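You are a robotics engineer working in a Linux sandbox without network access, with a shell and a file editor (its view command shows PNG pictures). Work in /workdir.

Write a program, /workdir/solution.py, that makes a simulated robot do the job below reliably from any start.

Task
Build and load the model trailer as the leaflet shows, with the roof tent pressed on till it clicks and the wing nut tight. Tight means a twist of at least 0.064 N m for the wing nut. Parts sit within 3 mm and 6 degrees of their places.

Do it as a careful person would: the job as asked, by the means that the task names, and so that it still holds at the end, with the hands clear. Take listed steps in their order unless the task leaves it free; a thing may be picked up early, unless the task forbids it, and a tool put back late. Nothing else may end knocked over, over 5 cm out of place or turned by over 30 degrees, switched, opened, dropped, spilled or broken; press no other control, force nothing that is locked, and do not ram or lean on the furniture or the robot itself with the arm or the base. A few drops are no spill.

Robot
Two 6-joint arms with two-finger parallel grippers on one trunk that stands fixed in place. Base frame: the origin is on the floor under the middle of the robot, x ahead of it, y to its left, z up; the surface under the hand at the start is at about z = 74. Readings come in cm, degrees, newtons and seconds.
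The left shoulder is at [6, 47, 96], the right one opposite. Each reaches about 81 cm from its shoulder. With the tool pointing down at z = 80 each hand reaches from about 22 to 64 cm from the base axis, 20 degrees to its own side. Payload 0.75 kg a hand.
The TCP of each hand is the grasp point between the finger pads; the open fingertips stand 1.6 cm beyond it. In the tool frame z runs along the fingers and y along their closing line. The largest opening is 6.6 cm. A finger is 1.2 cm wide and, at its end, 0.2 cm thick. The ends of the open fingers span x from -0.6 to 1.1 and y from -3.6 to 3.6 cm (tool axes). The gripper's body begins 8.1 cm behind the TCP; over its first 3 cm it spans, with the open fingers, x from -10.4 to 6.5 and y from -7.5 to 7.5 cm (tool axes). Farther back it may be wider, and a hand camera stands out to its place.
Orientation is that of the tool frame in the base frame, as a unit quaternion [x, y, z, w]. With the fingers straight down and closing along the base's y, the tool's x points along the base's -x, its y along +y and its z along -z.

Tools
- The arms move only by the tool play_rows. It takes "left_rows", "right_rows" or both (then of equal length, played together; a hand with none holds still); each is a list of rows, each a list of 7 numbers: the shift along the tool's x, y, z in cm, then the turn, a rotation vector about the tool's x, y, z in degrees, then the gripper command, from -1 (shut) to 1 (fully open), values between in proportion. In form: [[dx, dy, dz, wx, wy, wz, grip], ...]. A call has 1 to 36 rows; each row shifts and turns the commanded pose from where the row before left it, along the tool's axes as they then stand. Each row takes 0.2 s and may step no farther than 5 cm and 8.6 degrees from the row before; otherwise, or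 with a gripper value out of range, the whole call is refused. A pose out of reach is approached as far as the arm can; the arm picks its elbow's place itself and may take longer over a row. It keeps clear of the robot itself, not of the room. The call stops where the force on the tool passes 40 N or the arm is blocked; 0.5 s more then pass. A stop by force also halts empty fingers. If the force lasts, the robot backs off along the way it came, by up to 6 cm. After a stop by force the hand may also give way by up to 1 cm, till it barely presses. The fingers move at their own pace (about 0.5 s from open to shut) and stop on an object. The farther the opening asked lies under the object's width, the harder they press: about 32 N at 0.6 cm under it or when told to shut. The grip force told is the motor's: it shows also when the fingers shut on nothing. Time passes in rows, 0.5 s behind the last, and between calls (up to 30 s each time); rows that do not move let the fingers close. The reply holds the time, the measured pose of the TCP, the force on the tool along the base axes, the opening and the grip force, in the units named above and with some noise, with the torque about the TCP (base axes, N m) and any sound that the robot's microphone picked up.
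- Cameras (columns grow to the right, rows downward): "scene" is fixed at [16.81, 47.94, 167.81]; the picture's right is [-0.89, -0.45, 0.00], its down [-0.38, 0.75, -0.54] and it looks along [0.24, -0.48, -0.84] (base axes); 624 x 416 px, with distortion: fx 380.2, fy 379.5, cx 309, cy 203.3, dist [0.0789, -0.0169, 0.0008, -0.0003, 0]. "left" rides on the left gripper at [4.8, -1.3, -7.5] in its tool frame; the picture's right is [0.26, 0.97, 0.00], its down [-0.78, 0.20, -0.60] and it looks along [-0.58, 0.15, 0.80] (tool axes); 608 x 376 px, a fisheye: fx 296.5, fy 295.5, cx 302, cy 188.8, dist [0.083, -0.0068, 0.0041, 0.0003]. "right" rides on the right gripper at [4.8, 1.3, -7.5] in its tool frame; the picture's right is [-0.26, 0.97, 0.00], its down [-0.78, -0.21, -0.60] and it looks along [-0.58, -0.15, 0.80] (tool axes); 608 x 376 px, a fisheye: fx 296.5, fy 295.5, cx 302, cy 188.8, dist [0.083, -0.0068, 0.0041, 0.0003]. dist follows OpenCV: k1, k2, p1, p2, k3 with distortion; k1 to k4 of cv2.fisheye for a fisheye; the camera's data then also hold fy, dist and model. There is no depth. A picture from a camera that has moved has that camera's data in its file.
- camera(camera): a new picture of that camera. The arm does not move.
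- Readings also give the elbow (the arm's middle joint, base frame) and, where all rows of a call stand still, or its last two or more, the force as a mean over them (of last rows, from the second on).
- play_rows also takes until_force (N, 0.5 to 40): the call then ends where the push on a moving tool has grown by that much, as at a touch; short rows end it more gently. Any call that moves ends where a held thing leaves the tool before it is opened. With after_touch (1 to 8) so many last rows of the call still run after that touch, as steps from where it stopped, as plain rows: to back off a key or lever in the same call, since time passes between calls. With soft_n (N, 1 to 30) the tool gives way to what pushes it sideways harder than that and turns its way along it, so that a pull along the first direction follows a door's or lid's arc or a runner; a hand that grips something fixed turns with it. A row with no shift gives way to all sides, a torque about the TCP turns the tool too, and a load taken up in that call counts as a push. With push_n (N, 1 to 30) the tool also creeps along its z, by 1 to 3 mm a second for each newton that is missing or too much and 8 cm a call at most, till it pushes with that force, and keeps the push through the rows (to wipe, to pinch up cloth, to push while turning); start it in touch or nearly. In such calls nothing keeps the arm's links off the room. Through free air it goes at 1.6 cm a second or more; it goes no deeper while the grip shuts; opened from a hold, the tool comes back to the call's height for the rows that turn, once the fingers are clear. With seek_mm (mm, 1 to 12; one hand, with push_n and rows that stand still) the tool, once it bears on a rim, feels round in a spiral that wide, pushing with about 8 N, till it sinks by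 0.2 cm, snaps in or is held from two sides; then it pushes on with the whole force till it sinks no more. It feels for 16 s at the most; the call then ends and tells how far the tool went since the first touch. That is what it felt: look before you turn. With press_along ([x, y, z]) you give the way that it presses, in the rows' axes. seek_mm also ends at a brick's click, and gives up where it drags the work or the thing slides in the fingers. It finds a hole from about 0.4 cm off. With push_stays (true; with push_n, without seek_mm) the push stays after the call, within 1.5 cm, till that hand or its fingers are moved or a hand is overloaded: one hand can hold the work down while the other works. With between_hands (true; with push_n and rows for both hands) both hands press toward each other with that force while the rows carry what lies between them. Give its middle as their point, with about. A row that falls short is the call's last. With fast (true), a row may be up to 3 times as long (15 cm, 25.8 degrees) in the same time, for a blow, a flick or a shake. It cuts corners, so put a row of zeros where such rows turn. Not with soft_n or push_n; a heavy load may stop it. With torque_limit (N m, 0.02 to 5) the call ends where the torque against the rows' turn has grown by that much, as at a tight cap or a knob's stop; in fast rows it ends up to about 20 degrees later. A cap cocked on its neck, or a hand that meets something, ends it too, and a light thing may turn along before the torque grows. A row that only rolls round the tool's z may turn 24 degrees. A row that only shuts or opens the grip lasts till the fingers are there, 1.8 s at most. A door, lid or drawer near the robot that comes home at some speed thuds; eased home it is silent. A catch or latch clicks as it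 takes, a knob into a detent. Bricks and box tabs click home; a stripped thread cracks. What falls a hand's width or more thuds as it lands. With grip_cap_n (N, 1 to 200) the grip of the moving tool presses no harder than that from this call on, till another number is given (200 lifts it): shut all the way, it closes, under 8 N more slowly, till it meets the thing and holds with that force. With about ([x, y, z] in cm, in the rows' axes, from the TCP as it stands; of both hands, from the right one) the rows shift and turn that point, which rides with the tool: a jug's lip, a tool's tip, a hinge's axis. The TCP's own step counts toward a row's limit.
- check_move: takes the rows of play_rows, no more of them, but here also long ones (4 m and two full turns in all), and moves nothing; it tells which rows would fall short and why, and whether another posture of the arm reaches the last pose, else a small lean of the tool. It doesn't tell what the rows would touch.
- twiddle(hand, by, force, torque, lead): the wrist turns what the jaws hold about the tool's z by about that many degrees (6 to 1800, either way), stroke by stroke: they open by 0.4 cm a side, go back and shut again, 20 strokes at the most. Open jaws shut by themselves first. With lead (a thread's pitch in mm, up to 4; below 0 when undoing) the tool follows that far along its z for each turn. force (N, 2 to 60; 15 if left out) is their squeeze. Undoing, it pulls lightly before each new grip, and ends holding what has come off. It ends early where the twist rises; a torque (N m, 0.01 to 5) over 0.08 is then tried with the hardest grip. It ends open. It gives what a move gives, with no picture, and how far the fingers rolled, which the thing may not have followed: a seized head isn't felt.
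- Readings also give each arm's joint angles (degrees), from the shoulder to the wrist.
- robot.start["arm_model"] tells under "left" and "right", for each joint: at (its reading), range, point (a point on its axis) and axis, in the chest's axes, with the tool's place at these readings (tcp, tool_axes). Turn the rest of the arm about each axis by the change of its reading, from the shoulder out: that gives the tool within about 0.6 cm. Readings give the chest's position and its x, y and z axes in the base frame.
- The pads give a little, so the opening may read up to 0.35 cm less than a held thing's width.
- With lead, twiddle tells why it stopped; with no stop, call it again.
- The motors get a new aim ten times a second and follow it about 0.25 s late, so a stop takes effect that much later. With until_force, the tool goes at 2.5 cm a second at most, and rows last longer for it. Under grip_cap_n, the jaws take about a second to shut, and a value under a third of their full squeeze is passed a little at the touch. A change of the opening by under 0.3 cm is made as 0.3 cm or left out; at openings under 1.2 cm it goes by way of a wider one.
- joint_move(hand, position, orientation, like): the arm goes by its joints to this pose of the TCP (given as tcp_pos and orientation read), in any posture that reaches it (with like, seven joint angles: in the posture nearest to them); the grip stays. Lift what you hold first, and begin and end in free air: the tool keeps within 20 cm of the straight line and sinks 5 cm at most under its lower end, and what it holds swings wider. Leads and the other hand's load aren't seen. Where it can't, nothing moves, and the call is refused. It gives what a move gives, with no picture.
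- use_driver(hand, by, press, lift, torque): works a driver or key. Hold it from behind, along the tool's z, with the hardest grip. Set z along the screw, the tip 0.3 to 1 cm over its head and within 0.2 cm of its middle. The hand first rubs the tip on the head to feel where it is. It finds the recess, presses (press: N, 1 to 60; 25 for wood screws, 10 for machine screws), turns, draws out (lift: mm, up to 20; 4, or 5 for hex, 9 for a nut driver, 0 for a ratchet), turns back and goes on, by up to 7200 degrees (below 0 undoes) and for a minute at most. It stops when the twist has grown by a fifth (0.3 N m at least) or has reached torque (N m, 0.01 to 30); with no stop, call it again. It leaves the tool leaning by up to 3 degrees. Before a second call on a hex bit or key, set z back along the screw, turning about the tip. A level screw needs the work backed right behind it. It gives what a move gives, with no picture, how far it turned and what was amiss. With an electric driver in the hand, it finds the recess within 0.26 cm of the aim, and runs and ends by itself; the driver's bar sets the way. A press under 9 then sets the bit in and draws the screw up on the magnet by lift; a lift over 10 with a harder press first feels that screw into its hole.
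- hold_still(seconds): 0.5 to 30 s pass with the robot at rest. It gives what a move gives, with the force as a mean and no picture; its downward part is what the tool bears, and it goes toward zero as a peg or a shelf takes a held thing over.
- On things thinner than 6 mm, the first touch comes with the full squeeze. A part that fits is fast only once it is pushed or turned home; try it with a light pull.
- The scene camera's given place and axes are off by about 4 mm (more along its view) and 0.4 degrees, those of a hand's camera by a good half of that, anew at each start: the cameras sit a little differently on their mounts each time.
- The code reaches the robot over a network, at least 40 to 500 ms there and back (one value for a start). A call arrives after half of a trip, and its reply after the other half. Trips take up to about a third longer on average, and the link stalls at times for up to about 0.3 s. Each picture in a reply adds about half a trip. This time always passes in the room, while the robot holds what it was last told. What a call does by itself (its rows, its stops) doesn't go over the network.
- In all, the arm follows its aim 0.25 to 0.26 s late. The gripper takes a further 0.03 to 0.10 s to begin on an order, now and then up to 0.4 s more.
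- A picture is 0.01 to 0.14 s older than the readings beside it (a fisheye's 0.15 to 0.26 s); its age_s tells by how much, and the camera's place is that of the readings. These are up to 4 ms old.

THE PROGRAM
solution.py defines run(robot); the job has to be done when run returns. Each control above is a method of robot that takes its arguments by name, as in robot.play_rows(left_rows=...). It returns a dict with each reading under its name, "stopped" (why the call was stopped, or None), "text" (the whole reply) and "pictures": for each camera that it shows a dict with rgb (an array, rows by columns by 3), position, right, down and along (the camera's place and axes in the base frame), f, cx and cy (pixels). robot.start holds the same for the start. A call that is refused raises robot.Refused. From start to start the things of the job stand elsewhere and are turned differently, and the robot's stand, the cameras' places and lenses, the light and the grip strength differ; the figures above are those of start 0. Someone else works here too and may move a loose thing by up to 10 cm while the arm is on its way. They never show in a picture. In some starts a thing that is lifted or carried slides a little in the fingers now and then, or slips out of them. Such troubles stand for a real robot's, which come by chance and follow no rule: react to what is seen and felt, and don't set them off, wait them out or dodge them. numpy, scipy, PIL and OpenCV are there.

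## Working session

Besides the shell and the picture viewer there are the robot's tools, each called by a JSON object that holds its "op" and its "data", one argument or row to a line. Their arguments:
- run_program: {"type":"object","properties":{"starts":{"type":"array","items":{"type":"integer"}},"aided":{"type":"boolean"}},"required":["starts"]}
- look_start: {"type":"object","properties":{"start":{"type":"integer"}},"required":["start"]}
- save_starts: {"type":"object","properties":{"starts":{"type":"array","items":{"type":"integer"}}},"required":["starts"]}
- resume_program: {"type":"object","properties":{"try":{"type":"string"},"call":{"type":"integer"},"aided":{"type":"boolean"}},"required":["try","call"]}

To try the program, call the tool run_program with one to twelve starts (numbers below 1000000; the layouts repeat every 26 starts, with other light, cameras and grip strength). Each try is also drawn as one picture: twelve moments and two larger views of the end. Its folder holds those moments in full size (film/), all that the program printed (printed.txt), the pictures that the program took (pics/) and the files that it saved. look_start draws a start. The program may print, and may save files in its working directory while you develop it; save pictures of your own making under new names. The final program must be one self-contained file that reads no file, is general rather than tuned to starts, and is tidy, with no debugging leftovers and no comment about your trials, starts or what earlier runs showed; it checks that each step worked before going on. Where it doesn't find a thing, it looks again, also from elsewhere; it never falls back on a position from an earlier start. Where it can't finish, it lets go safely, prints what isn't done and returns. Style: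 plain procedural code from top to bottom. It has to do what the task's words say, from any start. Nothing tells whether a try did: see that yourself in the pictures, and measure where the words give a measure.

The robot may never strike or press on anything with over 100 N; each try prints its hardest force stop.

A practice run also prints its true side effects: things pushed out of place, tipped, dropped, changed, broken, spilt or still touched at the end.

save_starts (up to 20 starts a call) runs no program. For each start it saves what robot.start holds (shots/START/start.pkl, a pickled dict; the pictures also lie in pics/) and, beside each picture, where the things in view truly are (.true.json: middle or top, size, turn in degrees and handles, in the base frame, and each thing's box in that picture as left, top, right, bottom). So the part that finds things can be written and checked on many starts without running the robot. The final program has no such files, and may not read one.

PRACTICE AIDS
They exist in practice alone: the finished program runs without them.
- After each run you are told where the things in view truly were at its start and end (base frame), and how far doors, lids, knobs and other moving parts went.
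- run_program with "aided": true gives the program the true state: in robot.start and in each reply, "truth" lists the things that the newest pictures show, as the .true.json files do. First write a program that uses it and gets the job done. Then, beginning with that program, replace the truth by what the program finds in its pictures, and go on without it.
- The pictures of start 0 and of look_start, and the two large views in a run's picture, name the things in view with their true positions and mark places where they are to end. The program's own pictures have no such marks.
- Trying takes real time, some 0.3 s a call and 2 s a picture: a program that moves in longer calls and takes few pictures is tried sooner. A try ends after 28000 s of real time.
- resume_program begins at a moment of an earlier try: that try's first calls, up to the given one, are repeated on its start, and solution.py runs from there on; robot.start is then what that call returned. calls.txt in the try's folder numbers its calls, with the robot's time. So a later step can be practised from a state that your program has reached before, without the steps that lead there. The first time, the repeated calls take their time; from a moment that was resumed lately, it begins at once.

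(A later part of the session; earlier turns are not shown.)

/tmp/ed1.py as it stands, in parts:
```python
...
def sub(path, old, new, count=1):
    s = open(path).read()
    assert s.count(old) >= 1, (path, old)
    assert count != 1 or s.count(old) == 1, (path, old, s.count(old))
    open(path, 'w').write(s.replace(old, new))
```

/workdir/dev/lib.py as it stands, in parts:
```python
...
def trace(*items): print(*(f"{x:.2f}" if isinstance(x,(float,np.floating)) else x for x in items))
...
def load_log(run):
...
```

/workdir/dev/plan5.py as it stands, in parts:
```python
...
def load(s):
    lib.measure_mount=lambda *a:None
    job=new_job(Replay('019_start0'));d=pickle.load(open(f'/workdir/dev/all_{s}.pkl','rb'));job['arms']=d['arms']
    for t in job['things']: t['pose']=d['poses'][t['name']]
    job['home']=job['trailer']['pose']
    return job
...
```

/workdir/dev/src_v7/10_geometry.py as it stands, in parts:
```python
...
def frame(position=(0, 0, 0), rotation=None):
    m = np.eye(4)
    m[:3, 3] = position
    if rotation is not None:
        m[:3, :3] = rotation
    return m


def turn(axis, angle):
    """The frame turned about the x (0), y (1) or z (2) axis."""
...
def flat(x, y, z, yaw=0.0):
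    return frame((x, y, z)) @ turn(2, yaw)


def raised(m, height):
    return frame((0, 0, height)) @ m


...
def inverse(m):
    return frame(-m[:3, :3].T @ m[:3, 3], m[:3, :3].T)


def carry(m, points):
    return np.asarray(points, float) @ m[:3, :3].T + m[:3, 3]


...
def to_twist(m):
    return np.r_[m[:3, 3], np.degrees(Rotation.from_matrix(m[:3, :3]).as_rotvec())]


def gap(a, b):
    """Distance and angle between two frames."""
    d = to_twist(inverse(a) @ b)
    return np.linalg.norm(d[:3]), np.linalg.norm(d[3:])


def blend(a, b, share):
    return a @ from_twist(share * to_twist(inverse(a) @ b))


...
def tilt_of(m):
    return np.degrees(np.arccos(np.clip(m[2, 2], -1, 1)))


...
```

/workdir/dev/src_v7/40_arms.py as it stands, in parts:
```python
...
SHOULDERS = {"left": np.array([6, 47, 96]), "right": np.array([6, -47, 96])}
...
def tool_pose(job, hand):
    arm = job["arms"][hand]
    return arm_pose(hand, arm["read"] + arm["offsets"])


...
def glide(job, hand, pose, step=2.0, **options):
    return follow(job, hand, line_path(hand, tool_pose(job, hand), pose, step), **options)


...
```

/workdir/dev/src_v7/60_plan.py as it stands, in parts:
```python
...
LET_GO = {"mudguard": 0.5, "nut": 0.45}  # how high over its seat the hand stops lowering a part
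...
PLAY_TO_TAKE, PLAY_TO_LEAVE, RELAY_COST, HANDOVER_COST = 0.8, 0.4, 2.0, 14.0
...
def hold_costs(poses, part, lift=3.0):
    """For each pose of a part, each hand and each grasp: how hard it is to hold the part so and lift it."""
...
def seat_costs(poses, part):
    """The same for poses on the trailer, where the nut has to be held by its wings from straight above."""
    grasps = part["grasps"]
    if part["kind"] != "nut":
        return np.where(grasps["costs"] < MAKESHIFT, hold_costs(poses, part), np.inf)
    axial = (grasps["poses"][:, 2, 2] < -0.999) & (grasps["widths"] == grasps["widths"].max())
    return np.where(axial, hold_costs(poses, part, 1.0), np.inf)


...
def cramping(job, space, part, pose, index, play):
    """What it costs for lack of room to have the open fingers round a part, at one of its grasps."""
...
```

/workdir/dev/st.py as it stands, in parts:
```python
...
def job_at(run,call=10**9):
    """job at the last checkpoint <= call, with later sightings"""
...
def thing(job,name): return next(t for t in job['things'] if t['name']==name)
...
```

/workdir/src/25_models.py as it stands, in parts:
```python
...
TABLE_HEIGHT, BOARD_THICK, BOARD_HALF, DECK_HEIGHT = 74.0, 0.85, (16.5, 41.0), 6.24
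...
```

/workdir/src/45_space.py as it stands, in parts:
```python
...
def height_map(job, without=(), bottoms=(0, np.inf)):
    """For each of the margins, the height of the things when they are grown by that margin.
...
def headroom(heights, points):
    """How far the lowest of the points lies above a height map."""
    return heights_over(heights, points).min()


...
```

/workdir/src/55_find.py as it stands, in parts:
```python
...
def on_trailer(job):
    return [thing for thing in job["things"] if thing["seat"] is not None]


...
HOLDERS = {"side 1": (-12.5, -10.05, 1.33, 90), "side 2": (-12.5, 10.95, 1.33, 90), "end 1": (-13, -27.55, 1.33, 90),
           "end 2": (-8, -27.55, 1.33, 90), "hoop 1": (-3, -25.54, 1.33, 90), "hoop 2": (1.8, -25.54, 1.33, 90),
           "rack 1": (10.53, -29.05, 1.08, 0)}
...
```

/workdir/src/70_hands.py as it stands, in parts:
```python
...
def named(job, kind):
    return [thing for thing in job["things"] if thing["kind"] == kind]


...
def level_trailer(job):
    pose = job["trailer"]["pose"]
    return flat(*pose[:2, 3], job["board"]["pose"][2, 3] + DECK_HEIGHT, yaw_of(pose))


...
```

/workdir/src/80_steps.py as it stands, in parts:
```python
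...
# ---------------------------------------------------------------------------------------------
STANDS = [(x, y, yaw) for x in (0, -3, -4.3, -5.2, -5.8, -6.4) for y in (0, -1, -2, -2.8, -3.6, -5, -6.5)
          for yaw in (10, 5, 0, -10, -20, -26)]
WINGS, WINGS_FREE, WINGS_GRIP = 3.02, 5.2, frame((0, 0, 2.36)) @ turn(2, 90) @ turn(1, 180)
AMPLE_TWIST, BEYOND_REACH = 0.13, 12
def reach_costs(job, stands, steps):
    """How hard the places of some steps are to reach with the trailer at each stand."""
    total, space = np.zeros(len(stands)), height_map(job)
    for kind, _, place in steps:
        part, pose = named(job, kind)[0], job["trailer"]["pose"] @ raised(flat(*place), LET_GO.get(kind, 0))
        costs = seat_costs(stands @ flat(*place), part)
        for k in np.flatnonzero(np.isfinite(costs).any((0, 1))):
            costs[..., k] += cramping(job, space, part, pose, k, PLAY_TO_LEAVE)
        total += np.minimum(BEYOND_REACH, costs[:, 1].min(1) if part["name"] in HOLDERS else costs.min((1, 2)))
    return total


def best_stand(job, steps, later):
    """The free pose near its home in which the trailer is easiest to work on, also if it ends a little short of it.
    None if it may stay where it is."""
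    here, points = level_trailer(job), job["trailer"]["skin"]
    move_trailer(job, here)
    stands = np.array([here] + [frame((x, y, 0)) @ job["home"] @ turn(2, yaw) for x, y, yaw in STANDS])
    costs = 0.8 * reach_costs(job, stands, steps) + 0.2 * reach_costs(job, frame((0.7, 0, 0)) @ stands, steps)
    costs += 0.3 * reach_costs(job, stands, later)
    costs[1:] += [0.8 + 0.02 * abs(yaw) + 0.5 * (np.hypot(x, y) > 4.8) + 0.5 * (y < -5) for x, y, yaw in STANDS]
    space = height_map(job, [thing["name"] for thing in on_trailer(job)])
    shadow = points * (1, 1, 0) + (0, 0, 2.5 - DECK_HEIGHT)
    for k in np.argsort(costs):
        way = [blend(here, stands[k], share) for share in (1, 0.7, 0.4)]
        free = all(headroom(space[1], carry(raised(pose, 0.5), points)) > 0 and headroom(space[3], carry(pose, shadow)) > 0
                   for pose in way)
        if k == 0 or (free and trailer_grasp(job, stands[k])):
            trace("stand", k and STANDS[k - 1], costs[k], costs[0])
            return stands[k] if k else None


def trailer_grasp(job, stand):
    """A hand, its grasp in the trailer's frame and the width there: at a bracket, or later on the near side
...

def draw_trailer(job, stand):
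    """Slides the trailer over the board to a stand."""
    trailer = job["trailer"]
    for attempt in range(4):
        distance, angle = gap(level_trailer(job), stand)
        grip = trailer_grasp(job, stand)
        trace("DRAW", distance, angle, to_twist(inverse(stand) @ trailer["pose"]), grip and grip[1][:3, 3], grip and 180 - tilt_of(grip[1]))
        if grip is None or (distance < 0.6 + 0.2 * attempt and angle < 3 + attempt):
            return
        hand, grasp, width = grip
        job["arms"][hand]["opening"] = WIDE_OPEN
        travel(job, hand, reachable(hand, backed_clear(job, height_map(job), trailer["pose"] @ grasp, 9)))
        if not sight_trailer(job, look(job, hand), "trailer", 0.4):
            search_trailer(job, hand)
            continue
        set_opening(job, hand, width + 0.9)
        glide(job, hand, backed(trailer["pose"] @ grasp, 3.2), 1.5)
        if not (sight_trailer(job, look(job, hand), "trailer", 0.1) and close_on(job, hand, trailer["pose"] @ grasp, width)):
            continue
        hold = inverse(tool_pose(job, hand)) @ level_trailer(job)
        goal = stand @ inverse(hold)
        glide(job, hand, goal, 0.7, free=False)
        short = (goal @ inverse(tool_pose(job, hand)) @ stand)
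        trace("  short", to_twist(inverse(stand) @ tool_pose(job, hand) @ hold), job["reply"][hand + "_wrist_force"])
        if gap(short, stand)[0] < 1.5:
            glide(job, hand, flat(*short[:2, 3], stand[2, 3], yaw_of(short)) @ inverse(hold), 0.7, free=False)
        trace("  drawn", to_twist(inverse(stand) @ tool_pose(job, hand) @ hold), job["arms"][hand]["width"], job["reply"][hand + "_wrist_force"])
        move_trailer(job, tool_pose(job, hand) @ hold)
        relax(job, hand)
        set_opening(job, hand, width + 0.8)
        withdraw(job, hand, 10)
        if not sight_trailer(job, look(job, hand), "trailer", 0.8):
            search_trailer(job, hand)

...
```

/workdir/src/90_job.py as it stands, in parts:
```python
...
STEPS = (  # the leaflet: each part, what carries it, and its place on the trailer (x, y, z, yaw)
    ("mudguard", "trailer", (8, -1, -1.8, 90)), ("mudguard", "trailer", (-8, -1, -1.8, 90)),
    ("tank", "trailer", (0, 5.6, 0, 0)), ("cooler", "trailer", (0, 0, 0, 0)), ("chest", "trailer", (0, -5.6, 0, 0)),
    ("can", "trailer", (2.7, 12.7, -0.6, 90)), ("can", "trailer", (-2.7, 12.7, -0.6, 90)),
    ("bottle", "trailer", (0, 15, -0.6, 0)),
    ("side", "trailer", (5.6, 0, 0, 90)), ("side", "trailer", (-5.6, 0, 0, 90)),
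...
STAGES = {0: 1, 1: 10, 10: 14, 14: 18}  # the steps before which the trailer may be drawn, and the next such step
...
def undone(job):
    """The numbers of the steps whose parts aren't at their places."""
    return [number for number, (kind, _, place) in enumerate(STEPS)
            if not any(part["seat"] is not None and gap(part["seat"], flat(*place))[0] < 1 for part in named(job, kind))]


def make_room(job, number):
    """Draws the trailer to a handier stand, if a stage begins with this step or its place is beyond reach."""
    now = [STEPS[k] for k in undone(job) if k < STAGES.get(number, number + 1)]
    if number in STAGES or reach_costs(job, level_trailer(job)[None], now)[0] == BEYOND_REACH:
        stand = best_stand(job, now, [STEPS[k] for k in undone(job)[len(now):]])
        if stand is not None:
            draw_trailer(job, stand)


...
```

View /workdir/v/a.png

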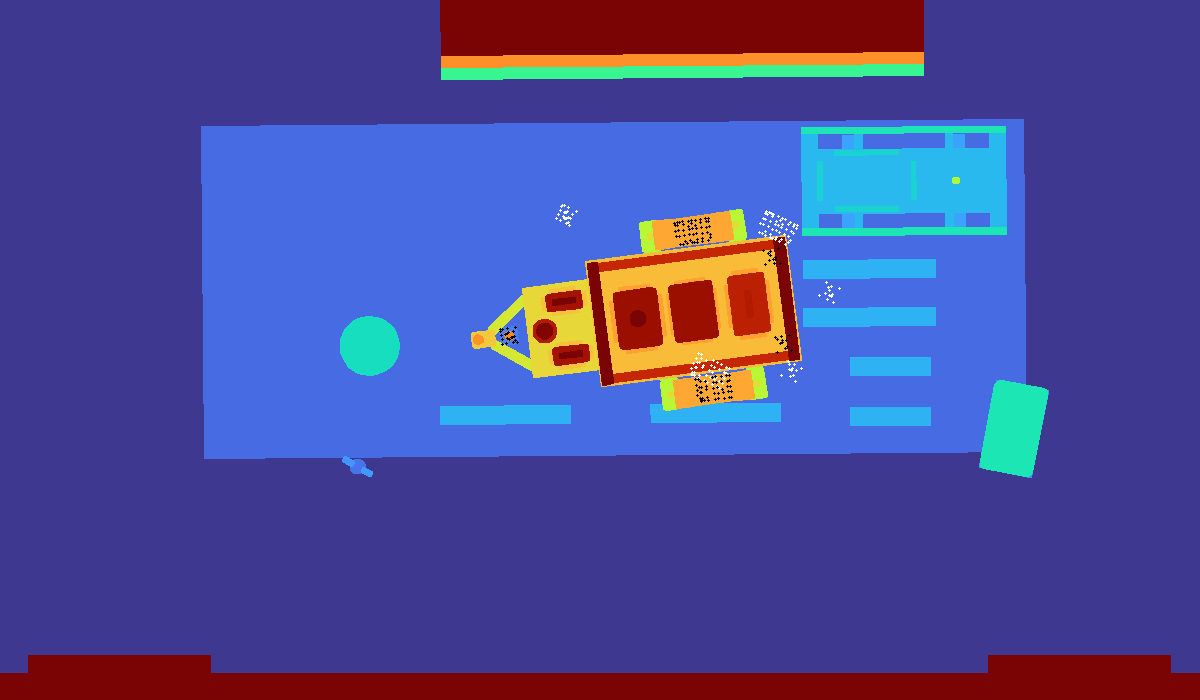

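```bash
cd /workdir; sed -n 1,170p src/25_models.py; grep -h "stand\|DRAW\|drawn" runs/030_start161/trace.txt; for s in 162 171 ; do ls runs | grep $s; done
```

```text
# ---------------------------------------------------------------------------------------------
# The kit and the gripper. A part's origin is the middle of the face that it stands on.
# Each model gives its solids, its painted outlines and its screens.
# ---------------------------------------------------------------------------------------------
SIDES = (-1, 1)
TABLE_HEIGHT, BOARD_THICK, BOARD_HALF, DECK_HEIGHT = 74.0, 0.85, (16.5, 41.0), 6.24


def pocket(x, y, z, half_x, half_y, high):
    """Four low ribs, chamfered on the inside, round the place of a part."""
    play, outer = 0.11, 0.4
    section = ((play, 0), (outer, 0), (outer, high), (0.23, high), (play, high - 0.2))
    ribs = [[(t * 0.7 * half_x, s * (half_y + d), h) for d, h in section for t in SIDES] for s in SIDES]
    ribs += [[(s * (half_x + d), t * 0.7 * half_y, h) for d, h in section for t in SIDES] for s in SIDES]
    return [np.array(rib) + (x, y, z) for rib in ribs]


def trailer_model():
    """The origin is the middle of the deck's top; y points to the hitch."""
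    high, tray, bracket, tray_x, hitch_x, bracket_y = 0.5, -0.6, -1.8, 4.4, 0.68, 0.68
    solids = [slab(6.2, 10.0, -1.2, 0), block(-tray_x, tray_x, 10, 16.6, -1.2, tray),
              block(-hitch_x, hitch_x, 20.1, 22.25, -1.6, -0.3, 0.14)]
    solids += pocket(0, 5.6, 0, 2.8, 2.1, high) + pocket(0, 0, 0, 2.7, 2.0, high)
    solids += pocket(0, -5.6, 0, 2.9, 1.7, high)
    cup_y, cup_z = 15.0, 0.05
    marks = [circle_mark(0, cup_y, cup_z, 1.17), circle_mark(0, cup_y, cup_z, 1.45)]
    screens = [lathe(0, 18.6, [(0.35, -6.2), (0.35, 0.9)], 6), lathe(0, 21.7, [(0.4, -0.5), (0.4, 0.7)], 6)]
    screens += [slab(0.75, 0.75, -6.2, -5.9) + (x, y, 0) for x, y in ((0, 18.6), (-4.4, -8.5), (4.4, -8.5))]
    for s in SIDES:
        solids += pocket(s * 2.7, 12.7, tray, 0.8, 1.7, 0.48)
        solids.append(strut((s * 3.4, 16.6), (s * 0.65, 20.2), 0.7, -1.4, -1.0))
        for y in (3.3, -5.3):
            solids += [block(s * 6, s * 9.4, y - bracket_y, y + bracket_y, -2.3, bracket), peg(s * 8.0, y, bracket, 1.06, 0.22)]
        marks += [circle_mark(s * x, t * y, 0, 0.33) for t in SIDES for x, y in ((5.6, 9.4), (3.0, 9.4), (5.6, 5.5))]
        screens.append(lathe(0, 0, [(2.85, -1.1), (2.85, 1.1)], 12)[:, ::-1] + (s * 7.9, -1, -3.4))
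    return solids, marks, screens


def board_model():
    """The board with its holders, and the leaflet behind it. The origin is the middle of the board's top."""
    solids, marks, wide, high = [slab(*BOARD_HALF, -BOARD_THICK, 0)], [], 0.8, 1.25
    for x, y, half in ((-12.5, -10.05, 6.37), (-12.5, 10.97, 6.37), (-13.0, -27.55, 3.88), (-8.0, -27.55, 3.88),
                       (-3.0, -25.53, 6.49), (1.8, -25.53, 6.49)):
        solids.append(block(x - wide, x + wide, y - half, y + half, 0, high))
        marks += [circle_mark(x, y + s * (half - 0.88), high, 0.32) for s in SIDES]
    solids += [block(6.0, 15.0, y - 0.5, y + 0.5, 0, 1.0) for y in (-34.55, -23.53)]
    leaflet = [block(21.5 + 0.3 * z, 42, -31, 17, z, z + 4) for z in range(-1, 30, 4)]
    return solids, marks, leaflet


def tank_model():
    half_y, top, cap = 2.1, 3.45, 0.68
    solids = [slab(2.8, half_y, 0, top, 0.44), lathe(0, 0, [(cap, top), (cap, 3.87)])]
    return solids, [mark for s in SIDES for mark in strap_marks(s * 1.6, 0.35, half_y + 0.03, 0.3, top + 0.02)], []


def cooler_model():
    grip, latch = 0.8, 0.3
    solids = [slab(2.7, 2.0, 0, 2.85, 0.3), slab(2.75, 2.05, 2.78, 3.45, 0.16)]
    solids += [block(s * 2.6, s * 2.76, -grip, grip, 1.9, 2.33) for s in SIDES]
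    solids += [block(-latch, latch, s * 1.9, s * 2.1, 2.33, 3.13) for s in SIDES]
    return solids, [], []


def chest_model():
    solids = [slab(2.88, 1.71, 0, 2.9, 0.22), slab(1.2, 0.2, 2.87, 3.05)]
    solids += [block(t * 1.31, t * 1.89, s * 1.6, s * 1.76, 1.55, 2.33) for s in SIDES for t in SIDES]
    return solids, [], []


def can_model():
    return [slab(1.68, 0.79, 0, 3.9, 0.22), slab(1.07, 0.18, 4.15, 4.47)], [], []


def bottle_model():
    radius, collar, top = 1.08, 0.7, 4.38
    body = lathe(0, 0, [(0.92, 0), (radius, 0.15), (radius, 2.95), (0.97, 3.3), (0.6, 3.65)], 24)
    return [body, lathe(0, 0, [(collar, 3.65), (collar, top)])], [circle_mark(0, 0, top, 0.48)], []


def mudguard_model():
    half_y, thick, foot, crown, top = 1.3, 0.23, 3.8, 2.5, 2.17
    solids, marks = [slab(crown, half_y, top - thick, top)], []
    for s in SIDES:
        solids.append(block(s * foot, s * 5.12, -half_y, half_y, 0, thick))
        slope = ((foot, thick), (foot, 0), (foot - thick, 0), (crown, top), (crown - thick, top - thick))
        solids.append(np.array([(s * x, t * half_y, z) for x, z in slope for t in SIDES]))
        marks.append(circle_mark(s * 4.3, 0, thick, 0.27))
    return solids, marks, []


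def panel_model(half_x, peg_x):
    half_y, top = 0.28, 2.72
    solids = [slab(half_x, half_y, 0, top)] + [peg(s * peg_x, 0, 0, -1.1, 0.27) for s in SIDES]
    return solids, [mark for s in SIDES for mark in strap_marks(s * peg_x, 0.56, half_y + 0.01, 0, top + 0.02)], []


def side_model():
    return panel_model(8.77, 5.5)


def end_model():
    return panel_model(4.97, 3.0)


def hoop_model():
    leg, half, under, top = 5.6, 0.43, 6.5, 7.33
    solids = [slab(leg + half, half, under, top)]
    for s in SIDES:
        solids += [block(s * (leg - half), s * (leg + half), -half, half, 0, under),
                   peg(s * leg, 0, 0, -1.1, 0.27), peg(s * 3.4, 0, top, 1.0, 0.25)]
    return solids, [], []


def rack_model():
    """The stud stands at -y, the tent's pocket at +y."""
    top, plate, inner, end, bar, stud = 0.3, 3.1, 4.85, 10.1, 8.7, 0.23
    solids = [slab(plate, bar, 0, top), lathe(0, -5.22, [(stud, top), (stud, 3.45)], 10)]
    solids += pocket(0, 3.7, top, 2.58, 4.42, 0.5)
    marks = []
    for s in SIDES:
        solids += [block(-inner, inner, s * bar, s * end, 0, top), block(s * inner, s * 5.3, -end, end, 0, 1.35)]
        solids += [block(s * plate, s * inner, t * 4.25, t * 4.8, 0, top) for t in SIDES]
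        marks += [circle_mark(s * 3.4, t * 9.4, top, 0.31) for t in SIDES]
    return solids, marks, []


def tent_model():
    half_y, top, base = 2.59, 2.38, 0.55
    solids = [slab(4.35, 2.55, 0, base), slab(4.35, half_y, base, top, 0.48)]
    return solids, [mark for s in SIDES for mark in strap_marks(s * 2.4, 0.22, half_y + 0.02, 0.6, top + 0.02)], []


def wheel_model():
    radius, side, top, shoulder = 2.83, 2.55, 2.22, 0.32
    tyre = lathe(0, 0, [(side, 0), (radius, shoulder), (radius, top - shoulder), (side, top)], 32)
    marks = [circle_mark(0, 0, top, 1.46, 24), circle_mark(0, 0, top, 0.28)]
    return [tyre], marks + [(points * (1, 1, 0), (0, 0, -1)) for points, _ in marks], []


def nut_model():
    radius, top, tip, half, ear = 0.63, 1.0, 1.51, 0.17, 1.66
    wing = ((0.6, 0.15), (tip, 0.7), (tip, ear), (1.02, ear), (0.6, top))
    solids = [lathe(0, 0, [(radius, 0), (radius, top)])]
    solids += [np.array([(s * x, t * half, z) for x, z in wing for t in SIDES]) for s in SIDES]
    return solids, [circle_mark(0, 0, top, 0.25)], []


def finger_model(side):
    """The lines of a finger that the hand's camera sees; in the tool's frame, the gripper shut."""
    def pad(x, z):
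        return x, side * (0.17 - 0.099 * z), z

    face = np.array([pad(1.86, -3.3), pad(0.92, 1.66), pad(-0.09, 1.67), pad(-2.28, -4.39)])
    slot = np.array([pad(1.12, -4.43), pad(0.27, -0.12), pad(-1.57, -5.2)])
    screws = [np.array([pad(x, z) for x, z, _ in circle_mark(at, -6.17, 0, 0.1, 8)[0]]) for at in (1.26, 0.06)]
    back = np.array([(0.9, side * 0.26, 1.58), (1.51, side * 1.54, -1.44)])
    return [], [(line, (0, -side, 0)) for line in (face, slot, *screws)] + [(back, (1, 0, 0))], []


def finger_solids(side):
    def pad(x, z, depth=0.0):
        return x, side * (0.17 - 0.1 * z + depth), z

    wedge = [pad(0.92, 1.66), pad(-0.09, 1.66), pad(2.1, -4.4), pad(-2.55, -5.1),
             pad(0.9, 1.6, 0.2), pad(-0.09, 1.6, 0.2), pad(1.95, -3.4, 1.9), pad(-2.2, -4.6, 2.0)]
    bulge = [(x, side * y, z) for x, z, _ in ring(1.75, -4.9, 0, 1.1, 10) for y in (0.6, 2.75)]
    return [np.array(wedge), np.array(bulge), block(-2.3, 2.0, side * 0.7, side * 2.8, -7.2, -4.6)]


[36] stand (-5.2, -1, -10) 14.73 29.95
[36] DRAW 5.30 10.00 [ 4.96  1.85  0.    0.    0.   10.  ] [-8.9   3.3  -1.28] 20.00
[47]   drawn [ 0.19 -0.32  0.02 -0.32 -0.35 -0.75] 1.38 [-4.4, -10.5, 1.0]
[53] DRAW 0.37 0.20 [ 0.28 -0.24  0.01  0.03 -0.03  0.2 ] [-8.83  3.3  -1.23] 15.00
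[123] stand (-5.8, -2, 0) 10.26 16.19
[123] DRAW 1.25 10.25 [  0.8    0.95   0.     0.     0.   -10.25] [-8.83  3.3  -1.23] 15.00
[135]   drawn [-0.09 -0.23 -0.05  0.26  0.22 -0.59] 1.38 [-6.5, -6.9, 0.3]
[141] DRAW 0.35 0.78 [-0.09 -0.34 -0.03  0.14  0.42 -0.78] [-8.68  3.3  -1.13] 5.00
[632] stand (-6.4, -2, 10) 8.12 13.27
[632] DRAW 0.57 10.74 [  0.46  -0.34   0.     0.     0.   -10.74] [-5.6   6.68  2.93] 20.00
[643]   drawn [-0.01 -0.38  0.01 -0.14  0.65 -0.49] 0.51 [-6.1, -5.9, -0.3]
[649] DRAW 0.69 3.67 [-0.34 -0.6  -0.01 -0.6  -0.05 -3.67] [-5.6  -7.1   2.86] 0.00
[888] stand (-5.8, -2.8, -26) 3.20 13.20
[888] DRAW 1.08 33.08 [-1.07 -0.1   0.    0.    0.   33.08] [-5.6   6.68  2.93] 20.00
[900]   drawn [-0.15  0.37  0.17 -0.23 -0.69  0.42] 0.57 [-7.4, -5.9, 0.1]
[906] DRAW 1.16 6.08 [ 0.45  1.07  0.01 -0.49 -0.32  6.08] [-5.6  -6.2   2.82] 5.00
[918]   drawn [ 0.22 -0.12  0.11  0.31 -0.19  0.05] 0.51 [11.4, 6.0, -0.2]
[924] DRAW 0.31 2.64 [ 0.06  0.3   0.1  -0.1  -0.29  2.64] [-5.6  -3.6   2.86] 0.00
030_start162
```

```bash
cd /workdir/dev; cat > t16.py <<'EOF'
from st import *
import lib,sys
job=job_at('030_start161',888)
here, points = level_trailer(job), job["trailer"]["skin"]
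space = height_map(job, [thing["name"] for thing in on_trailer(job)])
shadow = points * (1, 1, 0) + (0, 0, 2.5 - DECK_HEIGHT)
for yaw in (-20,-26,-29,-33,-38,-45):
    rows=[]
    for x in np.arange(-8,-2.9,0.2):
        for y in np.arange(-7,2.1,0.4):
            s=frame((x,y,0))@job['home']@turn(2,yaw)
            d=np.linalg.norm(carry(s,(0,-5.22,10.45+2.36+19.97))-SHOULDERS['right'])
            if d>59.9: continue
            way = [blend(here, s, share) for share in (1, 0.7, 0.4)]
            a=[headroom(space[1], carry(raised(pose, 0.5), points)) > 0 for pose in way]
            b=[headroom(space[3], carry(pose, shadow)) > 0 for pose in way]
            if a[0] and b[0]: rows.append((round(d,2),round(x,1),round(y,1),all(a) and all(b)))
    print(yaw,sorted(rows)[:5],'| way',sorted(r for r in rows if r[3])[:5])
EOF
python3 t16.py; grep -h "stand" ../runs/0{26,30}_start*/trace.txt | awk '{$1="";print}' | sort | uniq -c | sort -k1 -n -r | head -50
```

```text
-20 [(np.float64(59.05), np.float64(-6.4), np.float64(-3.4), False), (np.float64(59.21), np.float64(-6.2), np.float64(-3.4), False), (np.float64(59.26), np.float64(-6.4), np.float64(-3.0), False), (np.float64(59.36), np.float64(-6.0), np.float64(-3.4), False), (np.float64(59.42), np.float64(-6.2), np.float64(-3.0), True)] | way [(np.float64(59.42), np.float64(-6.2), np.float64(-3.0), True), (np.float64(59.58), np.float64(-6.0), np.float64(-3.0), True), (np.float64(59.64), np.float64(-6.2), np.float64(-2.6), True), (np.float64(59.74), np.float64(-5.8), np.float64(-3.0), True), (np.float64(59.79), np.float64(-6.0), np.float64(-2.6), True)]
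-26 [(np.float64(58.98), np.float64(-6.4), np.float64(-3.0), False), (np.float64(59.14), np.float64(-6.2), np.float64(-3.0), False), (np.float64(59.2), np.float64(-6.4), np.float64(-2.6), False), (np.float64(59.3), np.float64(-6.0), np.float64(-3.0), True), (np.float64(59.36), np.float64(-6.2), np.float64(-2.6), False)] | way [(np.float64(59.3), np.float64(-6.0), np.float64(-3.0), True), (np.float64(59.51), np.float64(-6.0), np.float64(-2.6), True), (np.float64(59.58), np.float64(-6.2), np.float64(-2.2), True), (np.float64(59.67), np.float64(-5.8), np.float64(-2.6), True), (np.float64(59.74), np.float64(-6.0), np.float64(-2.2), True)]
-29 [(np.float64(59.02), np.float64(-6.2), np.float64(-3.0), False), (np.float64(59.08), np.float64(-6.4), np.float64(-2.6), False), (np.float64(59.17), np.float64(-6.0), np.float64(-3.0), True), (np.float64(59.24), np.float64(-6.2), np.float64(-2.6), True), (np.float64(59.31), np.float64(-6.4), np.float64(-2.2), False)] | way [(np.float64(59.17), np.float64(-6.0), np.float64(-3.0), True), (np.float64(59.24), np.float64(-6.2), np.float64(-2.6), True), (np.float64(59.33), np.float64(-5.8), np.float64(-3.0), True), (np.float64(59.39), np.float64(-6.0), np.float64(-2.6), True), (np.float64(59.46), np.float64(-6.2), np.float64(-2.2), True)]
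-33 [(np.float64(58.94), np.float64(-6.4), np.float64(-2.6), False), (np.float64(59.1), np.float64(-6.2), np.float64(-2.6), False), (np.float64(59.12), np.float64(-5.6), np.float64(-3.4), True), (np.float64(59.17), np.float64(-6.4), np.float64(-2.2), False), (np.float64(59.25), np.float64(-6.0), np.float64(-2.6), True)] | way [(np.float64(59.12), np.float64(-5.6), np.float64(-3.4), True), (np.float64(59.25), np.float64(-6.0), np.float64(-2.6), True), (np.float64(59.34), np.float64(-5.6), np.float64(-3.0), True), (np.float64(59.41), np.float64(-5.8), np.float64(-2.6), True), (np.float64(59.48), np.float64(-6.0), np.float64(-2.2), True)]
-38 [(np.float64(59.11), np.float64(-6.0), np.float64(-2.6), True), (np.float64(59.27), np.float64(-5.8), np.float64(-2.6), True), (np.float64(59.34), np.float64(-6.0), np.float64(-2.2), True), (np.float64(59.42), np.float64(-5.6), np.float64(-2.6), True), (np.float64(59.49), np.float64(-5.8), np.float64(-2.2), True)] | way [(np.float64(59.11), np.float64(-6.0), np.float64(-2.6), True), (np.float64(59.27), np.float64(-5.8), np.float64(-2.6), True), (np.float64(59.34), np.float64(-6.0), np.float64(-2.2), True), (np.float64(59.42), np.float64(-5.6), np.float64(-2.6), True), (np.float64(59.49), np.float64(-5.8), np.float64(-2.2), True)]
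-45 [(np.float64(59.29), np.float64(-5.6), np.float64(-2.6), True), (np.float64(59.44), np.float64(-5.4), np.float64(-2.6), True), (np.float64(59.52), np.float64(-5.6), np.float64(-2.2), True), (np.float64(59.59), np.float64(-5.2), np.float64(-2.6), True), (np.float64(59.67), np.float64(-5.4), np.float64(-2.2), True)] | way [(np.float64(59.29), np.float64(-5.6), np.float64(-2.6), True), (np.float64(59.44), np.float64(-5.4), np.float64(-2.6), True), (np.float64(59.52), np.float64(-5.6), np.float64(-2.2), True), (np.float64(59.59), np.float64(-5.2), np.float64(-2.6), True), (np.float64(59.67), np.float64(-5.4), np.float64(-2.2), True)]
      4  stand 0 0.28 0.28
      3  stand 0 0.38 0.38
      3  stand 0 0.37 0.37
      2  stand 0 2.16 2.16
      2  stand 0 1.95 1.95
      2  stand 0 1.94 1.94
      2  stand 0 1.83 1.83
      2  stand 0 1.68 1.68
      2  stand 0 1.57 1.57
      2  stand 0 0.34 0.34
      2  stand 0 0.33 0.33
      2  stand 0 0.27 0.27
      1  stand 0 3.13 3.13
      1  stand 0 2.53 2.53
      1  stand 0 2.40 2.40
      1  stand 0 2.26 2.26
      1  stand 0 2.18 2.18
      1  stand 0 2.15 2.15
      1  stand 0 2.14 2.14
      1  stand 0 2.08 2.08
      1  stand 0 2.02 2.02
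      1  stand 0 2.01 2.01
      1  stand 0 2.00 2.00
      1  stand 0 1.99 1.99
      1  stand 0 1.96 1.96
      1  stand 0 1.89 1.89
      1  stand 0 1.87 1.87
      1  stand 0 1.86 1.86
      1  stand 0 1.81 1.81
      1  stand 0 1.80 1.80
      1  stand 0 1.77 1.77
      1  stand 0 1.75 1.75
      1  stand 0 1.74 1.74
      1  stand 0 1.71 1.71
      1  stand 0 1.67 1.67
      1  stand 0 1.66 1.66
      1  stand 0 1.62 1.62
      1  stand 0 1.61 1.61
      1  stand 0 1.59 1.59
      1  stand 0 1.58 1.58
      1  stand 0 1.55 1.55
      1  stand 0 1.54 1.54
      1  stand 0 1.53 1.53
      1  stand 0 1.49 1.49
      1  stand 0 1.39 1.39
      1  stand 0 0.46 0.46
      1  stand 0 0.43 0.43
      1  stand 0 0.31 0.31
      1  stand 0 0.26 0.26
      1  stand 0 0.25 0.25
```

```bash
cd /workdir; cat /tmp/ed1.py; grep -n "def blend" -A8 src/10_geometry.py; python3 - <<'EOF'
exec(open('/tmp/ed1.py').read())
p='src/80_steps.py'
sub(p,'''STANDS = [(x, y, yaw) for x in (0, -3, -4.3, -5.2, -5.8, -6.4) for y in (0, -1, -2, -2.8, -3.6, -5, -6.5)
          for yaw in (10, 5, 0, -10, -20, -26)]''','''STANDS = list(product((0, -3, -4.3, -5.2, -5.7, -6, -6.4), (0, -1, -2, -3, -3.6, -5), (10, 5, 0, -10, -20, -27)))''')
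sub(p,'''    """How hard the places of some steps are to reach with the trailer at each stand."""
    total, space = np.zeros(len(stands)), height_map(job)
    for kind, _, place in steps:
        part, pose = named(job, kind)[0], job["trailer"]["pose"] @ raised(flat(*place), LET_GO.get(kind, 0))
        costs = seat_costs(stands @ flat(*place), part)
        for k in np.flatnonzero(np.isfinite(costs).any((0, 1))):
            costs[..., k] += cramping(job, space, part, pose, k, PLAY_TO_LEAVE)
        total += np.minimum(BEYOND_REACH, costs[:, 1].min(1) if part["name"] in HOLDERS else costs.min((1, 2)))
    return total
''','''    """For each of some steps and each stand of the trailer: how hard the step's place is to reach."""
    table, space = np.zeros((len(steps), len(stands))), height_map(job)
    for row, (kind, _, place) in zip(table, steps):
        part, seat = named(job, kind)[0], raised(flat(*place), LET_GO.get(kind, 0))
        costs = seat_costs(np.array(stands) @ seat, part)
        for k in np.flatnonzero(np.isfinite(costs).any((0, 1))):
            costs[..., k] += cramping(job, space, part, job["trailer"]["pose"] @ seat, k, PLAY_TO_LEAVE)
        row += np.minimum(BEYOND_REACH, costs[:, 1].min(1) if part["name"] in HOLDERS else costs.min((1, 2)))
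    return table
''')
sub(p,'''    costs = 0.8 * reach_costs(job, stands, steps) + 0.2 * reach_costs(job, frame((0.7, 0, 0)) @ stands, steps)
    costs += 0.3 * reach_costs(job, stands, later)
    costs[1:] += [0.8 + 0.02 * abs(yaw) + 0.5 * (np.hypot(x, y) > 4.8) + 0.5 * (y < -5) for x, y, yaw in STANDS]
''','''    costs = 0.8 * reach_costs(job, stands, steps) + 0.2 * reach_costs(job, frame((0.7, 0, 0)) @ stands, steps)
    costs = costs.sum(0) + 0.3 * reach_costs(job, stands, later).sum(0)
    costs[1:] += [0.8 + 0.02 * abs(yaw) + 0.5 * (np.hypot(x, y) > 4.8) for x, y, yaw in STANDS]
''')
sub(p,'''def draw_trailer(job, stand):
    """Slides the trailer over the board to a stand."""
    trailer = job["trailer"]
    for attempt in range(4):
        distance, angle = gap(level_trailer(job), stand)
        grip = trailer_grasp(job, stand)
        trace("DRAW", distance, angle, to_twist(inverse(stand) @ trailer["pose"]), grip and grip[1][:3, 3], grip and 180 - tilt_of(grip[1]))
        if grip is None or (distance < 0.6 + 0.2 * attempt and angle < 3 + attempt):
            return
''','''def draw_trailer(job, stand, steps):
    """Slides the trailer over the board to a stand, so nearly that the places of some steps are as well in reach.
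    The grip gives a little, so a second draw aims past the stand."""
    trailer, past = job["trailer"], 0
    for attempt in range(4):
        distance, angle = gap(level_trailer(job), stand)
        here, there = reach_costs(job, [frame((0.4, 0, 0)) @ level_trailer(job), stand], steps).T
        near = distance < 0.6 + 0.2 * attempt and angle < 3 + attempt
        grip = trailer_grasp(job, stand)
        trace("DRAW", distance, angle, to_twist(inverse(stand) @ trailer["pose"]), grip and grip[1][:3, 3], grip and 180 - tilt_of(grip[1]), here, there)
        if grip is None or (near and (distance < 0.25 or np.all(here < there + BEYOND_REACH / 2))):
            return
''')
sub(p,'''        goal = stand @ inverse(hold)
        glide(job, hand, goal, 0.7, free=False)
        short = (goal @ inverse(tool_pose(job, hand)) @ stand)
        trace("  short", to_twist(inverse(stand) @ tool_pose(job, hand) @ hold), job["reply"][hand + "_wrist_force"])
        if gap(short, stand)[0] < 1.5:
''','''        aim, past = blend(level_trailer(job), stand, 1 + past / max(1, distance, angle / 6)), 0.4
        glide(job, hand, aim @ inverse(hold), 0.7, free=False)
        short = aim @ inverse(tool_pose(job, hand) @ hold) @ aim
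        trace("  short", to_twist(inverse(stand) @ tool_pose(job, hand) @ hold), job["reply"][hand + "_wrist_force"])
        if gap(short, aim)[0] < 1.5:
''')
sub('src/60_plan.py','hold_costs(poses, part, 1.0), np.inf)','hold_costs(poses, part, 0.0), np.inf)')
sub('src/90_job.py','''    if number in STAGES or reach_costs(job, level_trailer(job)[None], now)[0] == BEYOND_REACH:
        stand = best_stand(job, now, [STEPS[k] for k in undone(job)[len(now):]])
        if stand is not None:
            draw_trailer(job, stand)
''','''    if number in STAGES or reach_costs(job, [level_trailer(job)], now).max() == BEYOND_REACH:
        stand = best_stand(job, now, [STEPS[k] for k in undone(job)[len(now):]])
        if stand is not None:
            draw_trailer(job, stand, now)
''')
EOF
cd dev; cat > t14.py <<'EOF'
from st import *
import lib,time,sys
def fake(job,stand,steps):
    print('draw',to_twist(inverse(job['home'])@stand),trailer_grasp(job,stand)[1][:3,3],round(np.linalg.norm(carry(stand,(0,-5.22,10.45+2.36+19.97))-SHOULDERS['right']),2), reach_costs(job,[frame((0.4,0,0))@stand,stand],steps).T)
lib.draw_trailer=fake
for run in sys.argv[1:]:
    d,L=load_log(run)
    cks=sorted((int(p.split('_')[-1][:-4]),pickle.load(open(p,'rb'))['label']) for p in _g.glob(d+'/ck_*.pkl'))
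    print(run,[l.split(' ',1)[1].strip() for l in open(d+'/trace.txt') if ' stand ' in l])
    for call,number in cks:
        if number in STAGES:
            job=job_at(run,call);t=time.time();lib.make_room(job,number);print('  ',number,round(time.time()-t,1))
import glob as _g
EOF
sed -i '1a import glob as _g' t14.py; python3 t14.py 030_start161 030_start162 030_start160 030_start163
```

```text
import re
def sub(path, old, new, count=1):
    s = open(path).read()
    assert s.count(old) >= 1, (path, old)
    assert count != 1 or s.count(old) == 1, (path, old, s.count(old))
    open(path, 'w').write(s.replace(old, new))
65:def blend(a, b, share):
66-    return a @ from_twist(share * to_twist(inverse(a) @ b))
67-
68-
69-def yaw_of(m):
70-    return np.degrees(np.arctan2(m[1, 0] - m[0, 1], m[0, 0] + m[1, 1]))
71-
72-
73-def tilt_of(m):
030_start161 ['stand (-5.2, -1, -10) 14.73 29.95', 'stand (-5.8, -2, 0) 10.26 16.19', 'stand (-6.4, -2, 10) 8.12 13.27', 'stand (-5.8, -2.8, -26) 3.20 13.20']
stand (-5.2, -1, -10) 15.89 29.95
draw [ -5.21  -0.96   0.     0.     0.   -10.  ] [-8.9   3.3  -1.28] 61.86 [[9.02]
 [3.29]]
   0 10.1
stand (-6, -2, 0) 10.21 16.29
draw [-6.02 -1.95  0.    0.    0.    0.  ] [-8.83  3.3  -1.23] 61.37 [[1.   0.6  0.21 0.05 0.9  0.4  0.26 1.12 0.04]
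 [1.   0.56 0.2  0.05 0.84 0.37 0.24 1.   0.02]]
   1 15.1
stand (-6.4, -2, 10) 8.25 13.34
draw [-6.42 -1.95  0.    0.    0.   10.  ] [-5.6   6.68  2.93] 61.81 [[1.82 0.32 0.58 0.06]
 [1.76 0.28 0.57 0.06]]
   10 7.7
stand (-6, -3, -27) 3.13 13.23
draw [ -6.02  -2.95   0.     0.     0.   -27.  ] [-5.6   6.68  2.93] 59.25 [[0.34 0.05 0.46 0.53]
 [0.33 0.05 0.45 0.41]]
   14 4.1
030_start162 ['stand (-4.3, -1, -20) 15.72 27.10', 'stand (-5.8, -2, 0) 9.97 16.46']
stand (-4.3, -1, -20) 15.76 27.10
draw [ -4.3   -1.02   0.     0.     0.   -20.  ] [-9.03  3.3  -1.42] 61.4 [[1.84]
 [1.74]]
   0 10.2
stand (-6, -2, 0) 9.90 16.54
draw [-5.99 -2.02  0.    0.    0.    0.  ] [-8.97  3.3  -1.35] 60.75 [[1.   0.54 0.19 0.05 0.92 0.42 0.28 0.93 0.02]
 [1.   0.51 0.16 0.03 0.88 0.39 0.25 0.86 0.01]]
   1 16.2
030_start160 ['stand (-4.3, -2, 0) 2.81 4.15', 'stand 0 1.86 1.86', 'stand 0 2.26 2.26', 'stand 0 0.38 0.38']
stand (-4.3, -2, 0) 2.82 4.23
draw [-4.31 -1.98  0.    0.    0.    0.  ] [-8.6   3.3  -1.09] 55.08 [[1.26]
 [1.23]]
   0 11.6
stand 0 1.89 1.89
   1 18.7
stand 0 2.28 2.28
   10 8.8
stand 0 0.38 0.38
   14 4.2
030_start163 ['stand 0 1.95 1.95', 'stand (-4.3, -2, 0) 2.02 2.06', 'stand 0 1.39 1.39', 'stand 0 0.25 0.25']
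stand 0 1.97 1.97
   0 12.6
stand (-4.3, -2, 0) 2.03 2.09
draw [-4.29 -2.02  0.    0.    0.    0.  ] [-7.8   3.3  -1.09] 49.64 [[1.   0.   0.   0.   0.11 0.   0.05 0.   0.  ]
 [1.   0.   0.   0.   0.09 0.   0.05 0.   0.  ]]
   1 19.1
stand 0 1.39 1.39
   10 8.5
stand 0 0.25 0.25
   14 4.2
```

```bash
cd /workdir; cat dev/r1.py; cat dev/r2.py; cat dev/ov.py; cat src/50_sight.py; ls runs | tail -15; df -h /workdir | tail -1
```

```text
# refit seated parts in later views: python3 r1.py RUN "names" c0 c1 step
from ov import *
run=sys.argv[1];names=sys.argv[2].split(',');c0,c1,step=map(int,sys.argv[3:6])
d,L,F=fits_of(run);job=job_at(run,40);last=-99
for f in F:
    if f['label']!='trailer' or not c0<=f['call']<=c1 or f['call']<last+step: continue
    last=f['call'];v=view_of(job,d,L,f)
    for t in job['things']: t['pose'],t['seat']=f['things'][t['name']]
    move_trailer(job,f['pose'])
    for n in names:
        p=thing(job,n)
        if p['seat'] is None: continue
        g=p['pose'];fit=fit_pose(v,p['shape'],g,doubt_about(p,g,0.3,7),blockers(job,p))
        f0=refine_pose(v,p['shape'],g,g,doubt_about(p,g,0.04,0.5),blockers(job,p))
        if fit['count']>12: print(f['call'],f['by'],n,f"{f0['match']:.2f} -> {fit['match']:.2f}/{fit['count']:.0f}",to_twist(inverse(g)@fit['pose']),'sd',np.sqrt(np.diag(fit['doubt'])),'look',(inverse(g)@v['camera'])[:3,3],flush=True)
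# statistics of seated parts in recorded views
from ov import *
out=[]
for run in sys.argv[2:]:
    d,L,F=fits_of(run);job=job_at(run,40);last={}
    for f in F:
        if f['label']!='trailer' or f['match']<0.4: continue
        key=tuple(np.round((inverse(f['pose'])@f['camera'])[:3,3]/3).astype(int))
        if f['call']<last.get(key,-999)+120: continue
        last[key]=f['call'];v=view_of(job,d,L,f)
        for t in job['things']: t['pose'],t['seat']=f['things'][t['name']]
        held=[t for t in job['things'] if t['seat'] is None and t['pose'] is not None and t['pose'][2,3]>79]
        move_trailer(job,f['pose'])
        for p in on_trailer(job)[1:]:
            g=p['pose'];o=blockers(job,p)
            f0=refine_pose(v,p['shape'],g,g,doubt_about(p,g,0.07,0.8),o)
            if f0['match']==0 or f0['count']/f0['match']<20: continue
            fit=fit_pose(v,p['shape'],g,doubt_about(p,g,0.3,6),o)
            a,h=misses(p,fit['pose'],g)
            sd=max(np.sqrt(np.trace(seen_from(frame(foot),np.eye(4),fit['doubt'])[:3,:3])) for foot in feet_of(p)[::3])
            out.append(dict(run=run,call=f['call'],name=p['name'],kind=p['kind'],m0=f0['match'],n0=f0['count']/f0['match'],m=fit['match'],n=fit['count'],aside=a,high=h,sd=sd,tw=to_twist(inverse(g)@fit['pose']),eye=(inverse(g)@v['camera'])[:3,3],held=len(held),doubt=fit['doubt'],info=fit['info']))
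    pickle.dump(out,open(sys.argv[1],'wb'));print(run,len(out),flush=True)
from st import *
import sys,lib
def fits_of(run):
    d,L=load_log(run);out=[]
    with open(d+'/fits.pkl','rb') as f:
        while True:
            try: out.append(pickle.load(f))
            except EOFError: break
    return d,L,out
def view_of(job,d,L,fit):
    p=with_pictures(d,fit['call'],L[fit['call']][2])['pictures'][fit['by']]
    v=make_view(p,fit['camera']);v['tool']=fit['tool'];v['by']=fit['by'];v['width']=fit['width']
    v['hand']=[(job['gripper']['fingers'][s],fit['tool']@frame((0,s*fit['width']/2,0)),0.1) for s in SIDES]
    return v
if __name__=='__main__':
    run=sys.argv[1];d,L,F=fits_of(run);job=job_at(run,40);ims=[];sc=int(sys.argv[3]) if len(sys.argv)>3 else 3
    box=eval(sys.argv[4]) if len(sys.argv)>4 else (0,0,608,376)
    for c in eval(sys.argv[2]):
        fs=[f for f in F if f['call']==c];v=view_of(job,d,L,fs[0]);items=[]
        for t in job['things']: t['pose'],t['seat']=fs[-1]['things'][t['name']]
        for f in fs:
            if f['label']=='trailer': items.append((loaded_trailer(job),f['pose']))
            else: items.append((thing(job,f['label'].split(' ',1)[1])['shape'],f['pose'],(0,255,255)))
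        im=draw(v,items,sc,others=[(i[0],i[1],-0.02) for i in items])
        ims.append(label(im[box[1]*sc:box[3]*sc,box[0]*sc:box[2]*sc].copy(),c))
    tile(ims,int(sys.argv[5]) if len(sys.argv)>5 else 1)
# ---------------------------------------------------------------------------------------------
# Looking: pictures from the hands, and the errors of the cameras and joints.
# ---------------------------------------------------------------------------------------------


def camera_frame(picture):
    axes = np.array([picture["right"], picture["down"], picture["along"]]).T
    return frame(picture["position"], Rotation.from_matrix(axes).as_matrix())


def seen_from(pose, origin, doubt):
    """A doubt given in the frame origin, as a doubt in the frame pose."""
    m = adjoint(inverse(pose) @ origin)
    return m @ doubt @ m.T


def measure_mount(job, hand, picture):
    """Where the camera truly sits on the tool, from how the open fingers show in its picture."""
    arm = job["arms"][hand]
    told = inverse(arm_pose(hand, arm["read"])) @ camera_frame(picture)
    marks = [(line + (0, side * arm["width"] / 2, 0), normal) for side in SIDES for line, normal in finger_model(side)[1]]
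    screens = [block(0, 0.1, 0, 0.1, -30, -29)]
    doubt = seen_from(np.eye(4), told, spread(0.17, 0.17, 0.3, 0.17, 0.17, 0.17))
    fit = fit_pose(make_view(picture, told), make_shape([], marks, screens, 0.1), np.eye(4), doubt)
    return inverse(fit["pose"]) @ told if fit["match"] > 0.5 else told


def finger_blockers(job, tool, width, margin):
    return [(job["gripper"]["fingers"][side], tool @ frame((0, side * width / 2, 0)), margin) for side in SIDES]


def holder_blockers(job, hand):
    tool = tool_pose(job, hand)
    return [(job["gripper"]["housing"], tool, 0), *finger_blockers(job, tool, job["arms"][hand]["width"], 0.3)]


def aim_view(job, view):
    """Sets a hand view's camera and fingers by the present calibration."""
    arm = job["arms"][view["by"]]
    view["tool"] = arm_pose(view["by"], view["read"] + arm["offsets"])
    view["camera"] = view["tool"] @ arm["mount"]
    view["hand"] = finger_blockers(job, view["tool"], view["width"], 0.1)
    return view


def take_view(job, hand):
    arm = job["arms"][hand]
    picture = job["robot"].camera(camera=hand)["pictures"][hand]
    view = aim_view(job, {**make_view(picture, None), "by": hand, "read": arm["read"], "width": arm["width"]})
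    view["hand"] += holder_blockers(job, other_hand(hand)) if job["arms"][other_hand(hand)]["load"] else []
    return view


def look_pose(job, hand, point, distance, yaw, lean=0.0, toward=0.0, lowest=0.0):
    """An easy pose near the wished one from which the point shows between the fingertips, or None."""
    mount = job["arms"][hand]["mount"]
    ahead = mount[:3, 3] + unit((-0.38, -0.08 * mount[1, 3], 1)) * distance
    wish = pointing(yaw, lean, toward)
    turns = np.array([pointing(yaw + more, tilt, bearing) for more in (0, -30, 30, -60, 60)
                      for tilt in range(0, 56, 5) for bearing in range(0, 360, 30)])
    poses = frame(point) @ turns @ frame(-ahead)
    change = np.arccos(np.clip((np.einsum("nij,ij->n", turns, wish) - 2) / 2, -1, 1))
    costs = np.where(poses[:, 2, 3] > lowest, strain(hand, poses) + 2 * change, np.inf)
    space, fingers = height_map(job), finger_points(job, WIDE_OPEN)
    for k in np.argsort(costs)[:60]:
        if costs[k] < np.inf and clearance(job, space, raised(poses[k], -2), fingers) == 3:
            return poses[k]
    return None


def find_board(picture, height):
    """The board's rough pose, from where the scene picture shows wood with plain table round it."""
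    cell, corner = 0.5, np.array([0, -80])
    x, y = np.meshgrid(corner[0] + cell * np.arange(220), corner[1] + cell * np.arange(320), indexing="ij")
    local = carry(inverse(camera_frame(picture)), np.stack([x, y, np.full(x.shape, height)], -1))
    ground = cv2.remap(picture["rgb"], to_pixels(picture, local).astype(np.float32), None, cv2.INTER_LINEAR) + 4.0
    warmth, light = np.log(ground[..., 0] / ground[..., 2]), ground.max(2)
    lit = light > 0.45 * np.percentile(light, 95)
    table, wood = np.percentile(warmth[lit], (20, 95))
    evidence = (np.clip((2 * warmth - table - wood) / (0.5 * (wood - table)), -1, 1) * lit).astype(np.float32)
    best = (-np.inf, None)
    u, v = np.meshgrid(*[cell * np.arange(-100, 101)] * 2, indexing="ij")
    for yaw in np.arange(-40, 40.1, 2):
        c, s = np.cos(np.radians(yaw)), np.sin(np.radians(yaw))
        beyond = np.maximum(np.abs(c * u + s * v) - BOARD_HALF[0], np.abs(c * v - s * u) - BOARD_HALF[1])
        pattern = np.select([beyond < -3, beyond < 0, beyond < 3], [0.3, 1, -1], 0).astype(np.float32)
        scores = cv2.filter2D(evidence, -1, pattern, borderType=cv2.BORDER_CONSTANT)
        at = np.unravel_index(scores.argmax(), scores.shape)
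        if scores[at] > best[0]:
            best = (scores[at], flat(x[at], y[at], height, yaw))
    return best[1]


def calibrate(job, sightings):
    """Finds the joint offsets and the poses of the board and trailer that agree best with all sightings."""
    def poses_of(values):
        return {"board": flat(*values[12:16]), "trailer": flat(*values[16:18], values[14] + DECK_HEIGHT, values[18])}

    def misfit(values):
        poses, out = poses_of(values), [values[:12] / np.tile((1, 1, 1, 3, 3, 3), 2), (values[12:] - first[12:]) / 10]
        for view, name, seen, weight in sightings:
            offsets = values[6:12] if view["by"] == "right" else values[:6]
            camera = arm_pose(view["by"], view["read"] + offsets) @ job["arms"][view["by"]]["mount"]
            miss = weight @ to_twist(inverse(camera @ seen) @ poses[name])
            out.append(miss / (1 + miss @ miss / 40) ** 0.25)
        return np.concatenate([*out, [(values[14] - TABLE_HEIGHT - BOARD_THICK) / 0.3]])

    board, trailer = job["board"]["pose"], job["trailer"]["pose"]
    first = np.r_[(*(job["arms"][hand]["offsets"] for hand in HANDS),
                   board[:3, 3], yaw_of(board), trailer[:2, 3], yaw_of(trailer))]
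    values = least_squares(misfit, first, max_nfev=12).x
    job["arms"]["left"]["offsets"], job["arms"]["right"]["offsets"] = values[:6], values[6:12]
    for name, pose in poses_of(values).items():
        job[name]["pose"] = pose


def wrist_doubt(view, pose, shift, angle):
    """The doubt about a thing's pose that comes from the arm which holds the camera."""
    return seen_from(pose, view["tool"] @ frame((0, 0, -HAND_LENGTH / 2)), spread(*[shift] * 3, *[angle] * 3))


def sighting(view, name, fit):
    """A thing's pose as the camera saw it, with the weight that this deserves."""
    noise = np.linalg.inv(fit["info"] / 6 + 1e-4 * np.eye(6)) + wrist_doubt(view, fit["pose"], 0.07, 0.12)
    return view, name, inverse(view["camera"]) @ fit["pose"], np.linalg.cholesky(np.linalg.inv(noise)).T


def blockers(job, *without):
    """The known things that may hide something."""
    return [(thing["shape"], thing["pose"], 0.1) for thing in job["things"]
            if thing["pose"] is not None and not any(thing is other for other in without)]


029_start154
029_start155
029_start157
030_start158
030_start159
030_start160
030_start161
030_start162
030_start163
030_start164
030_start165
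030_start166
030_start167
030_start168
030_start169
/dev/vda        252G  8.4G   73G  11% /
```

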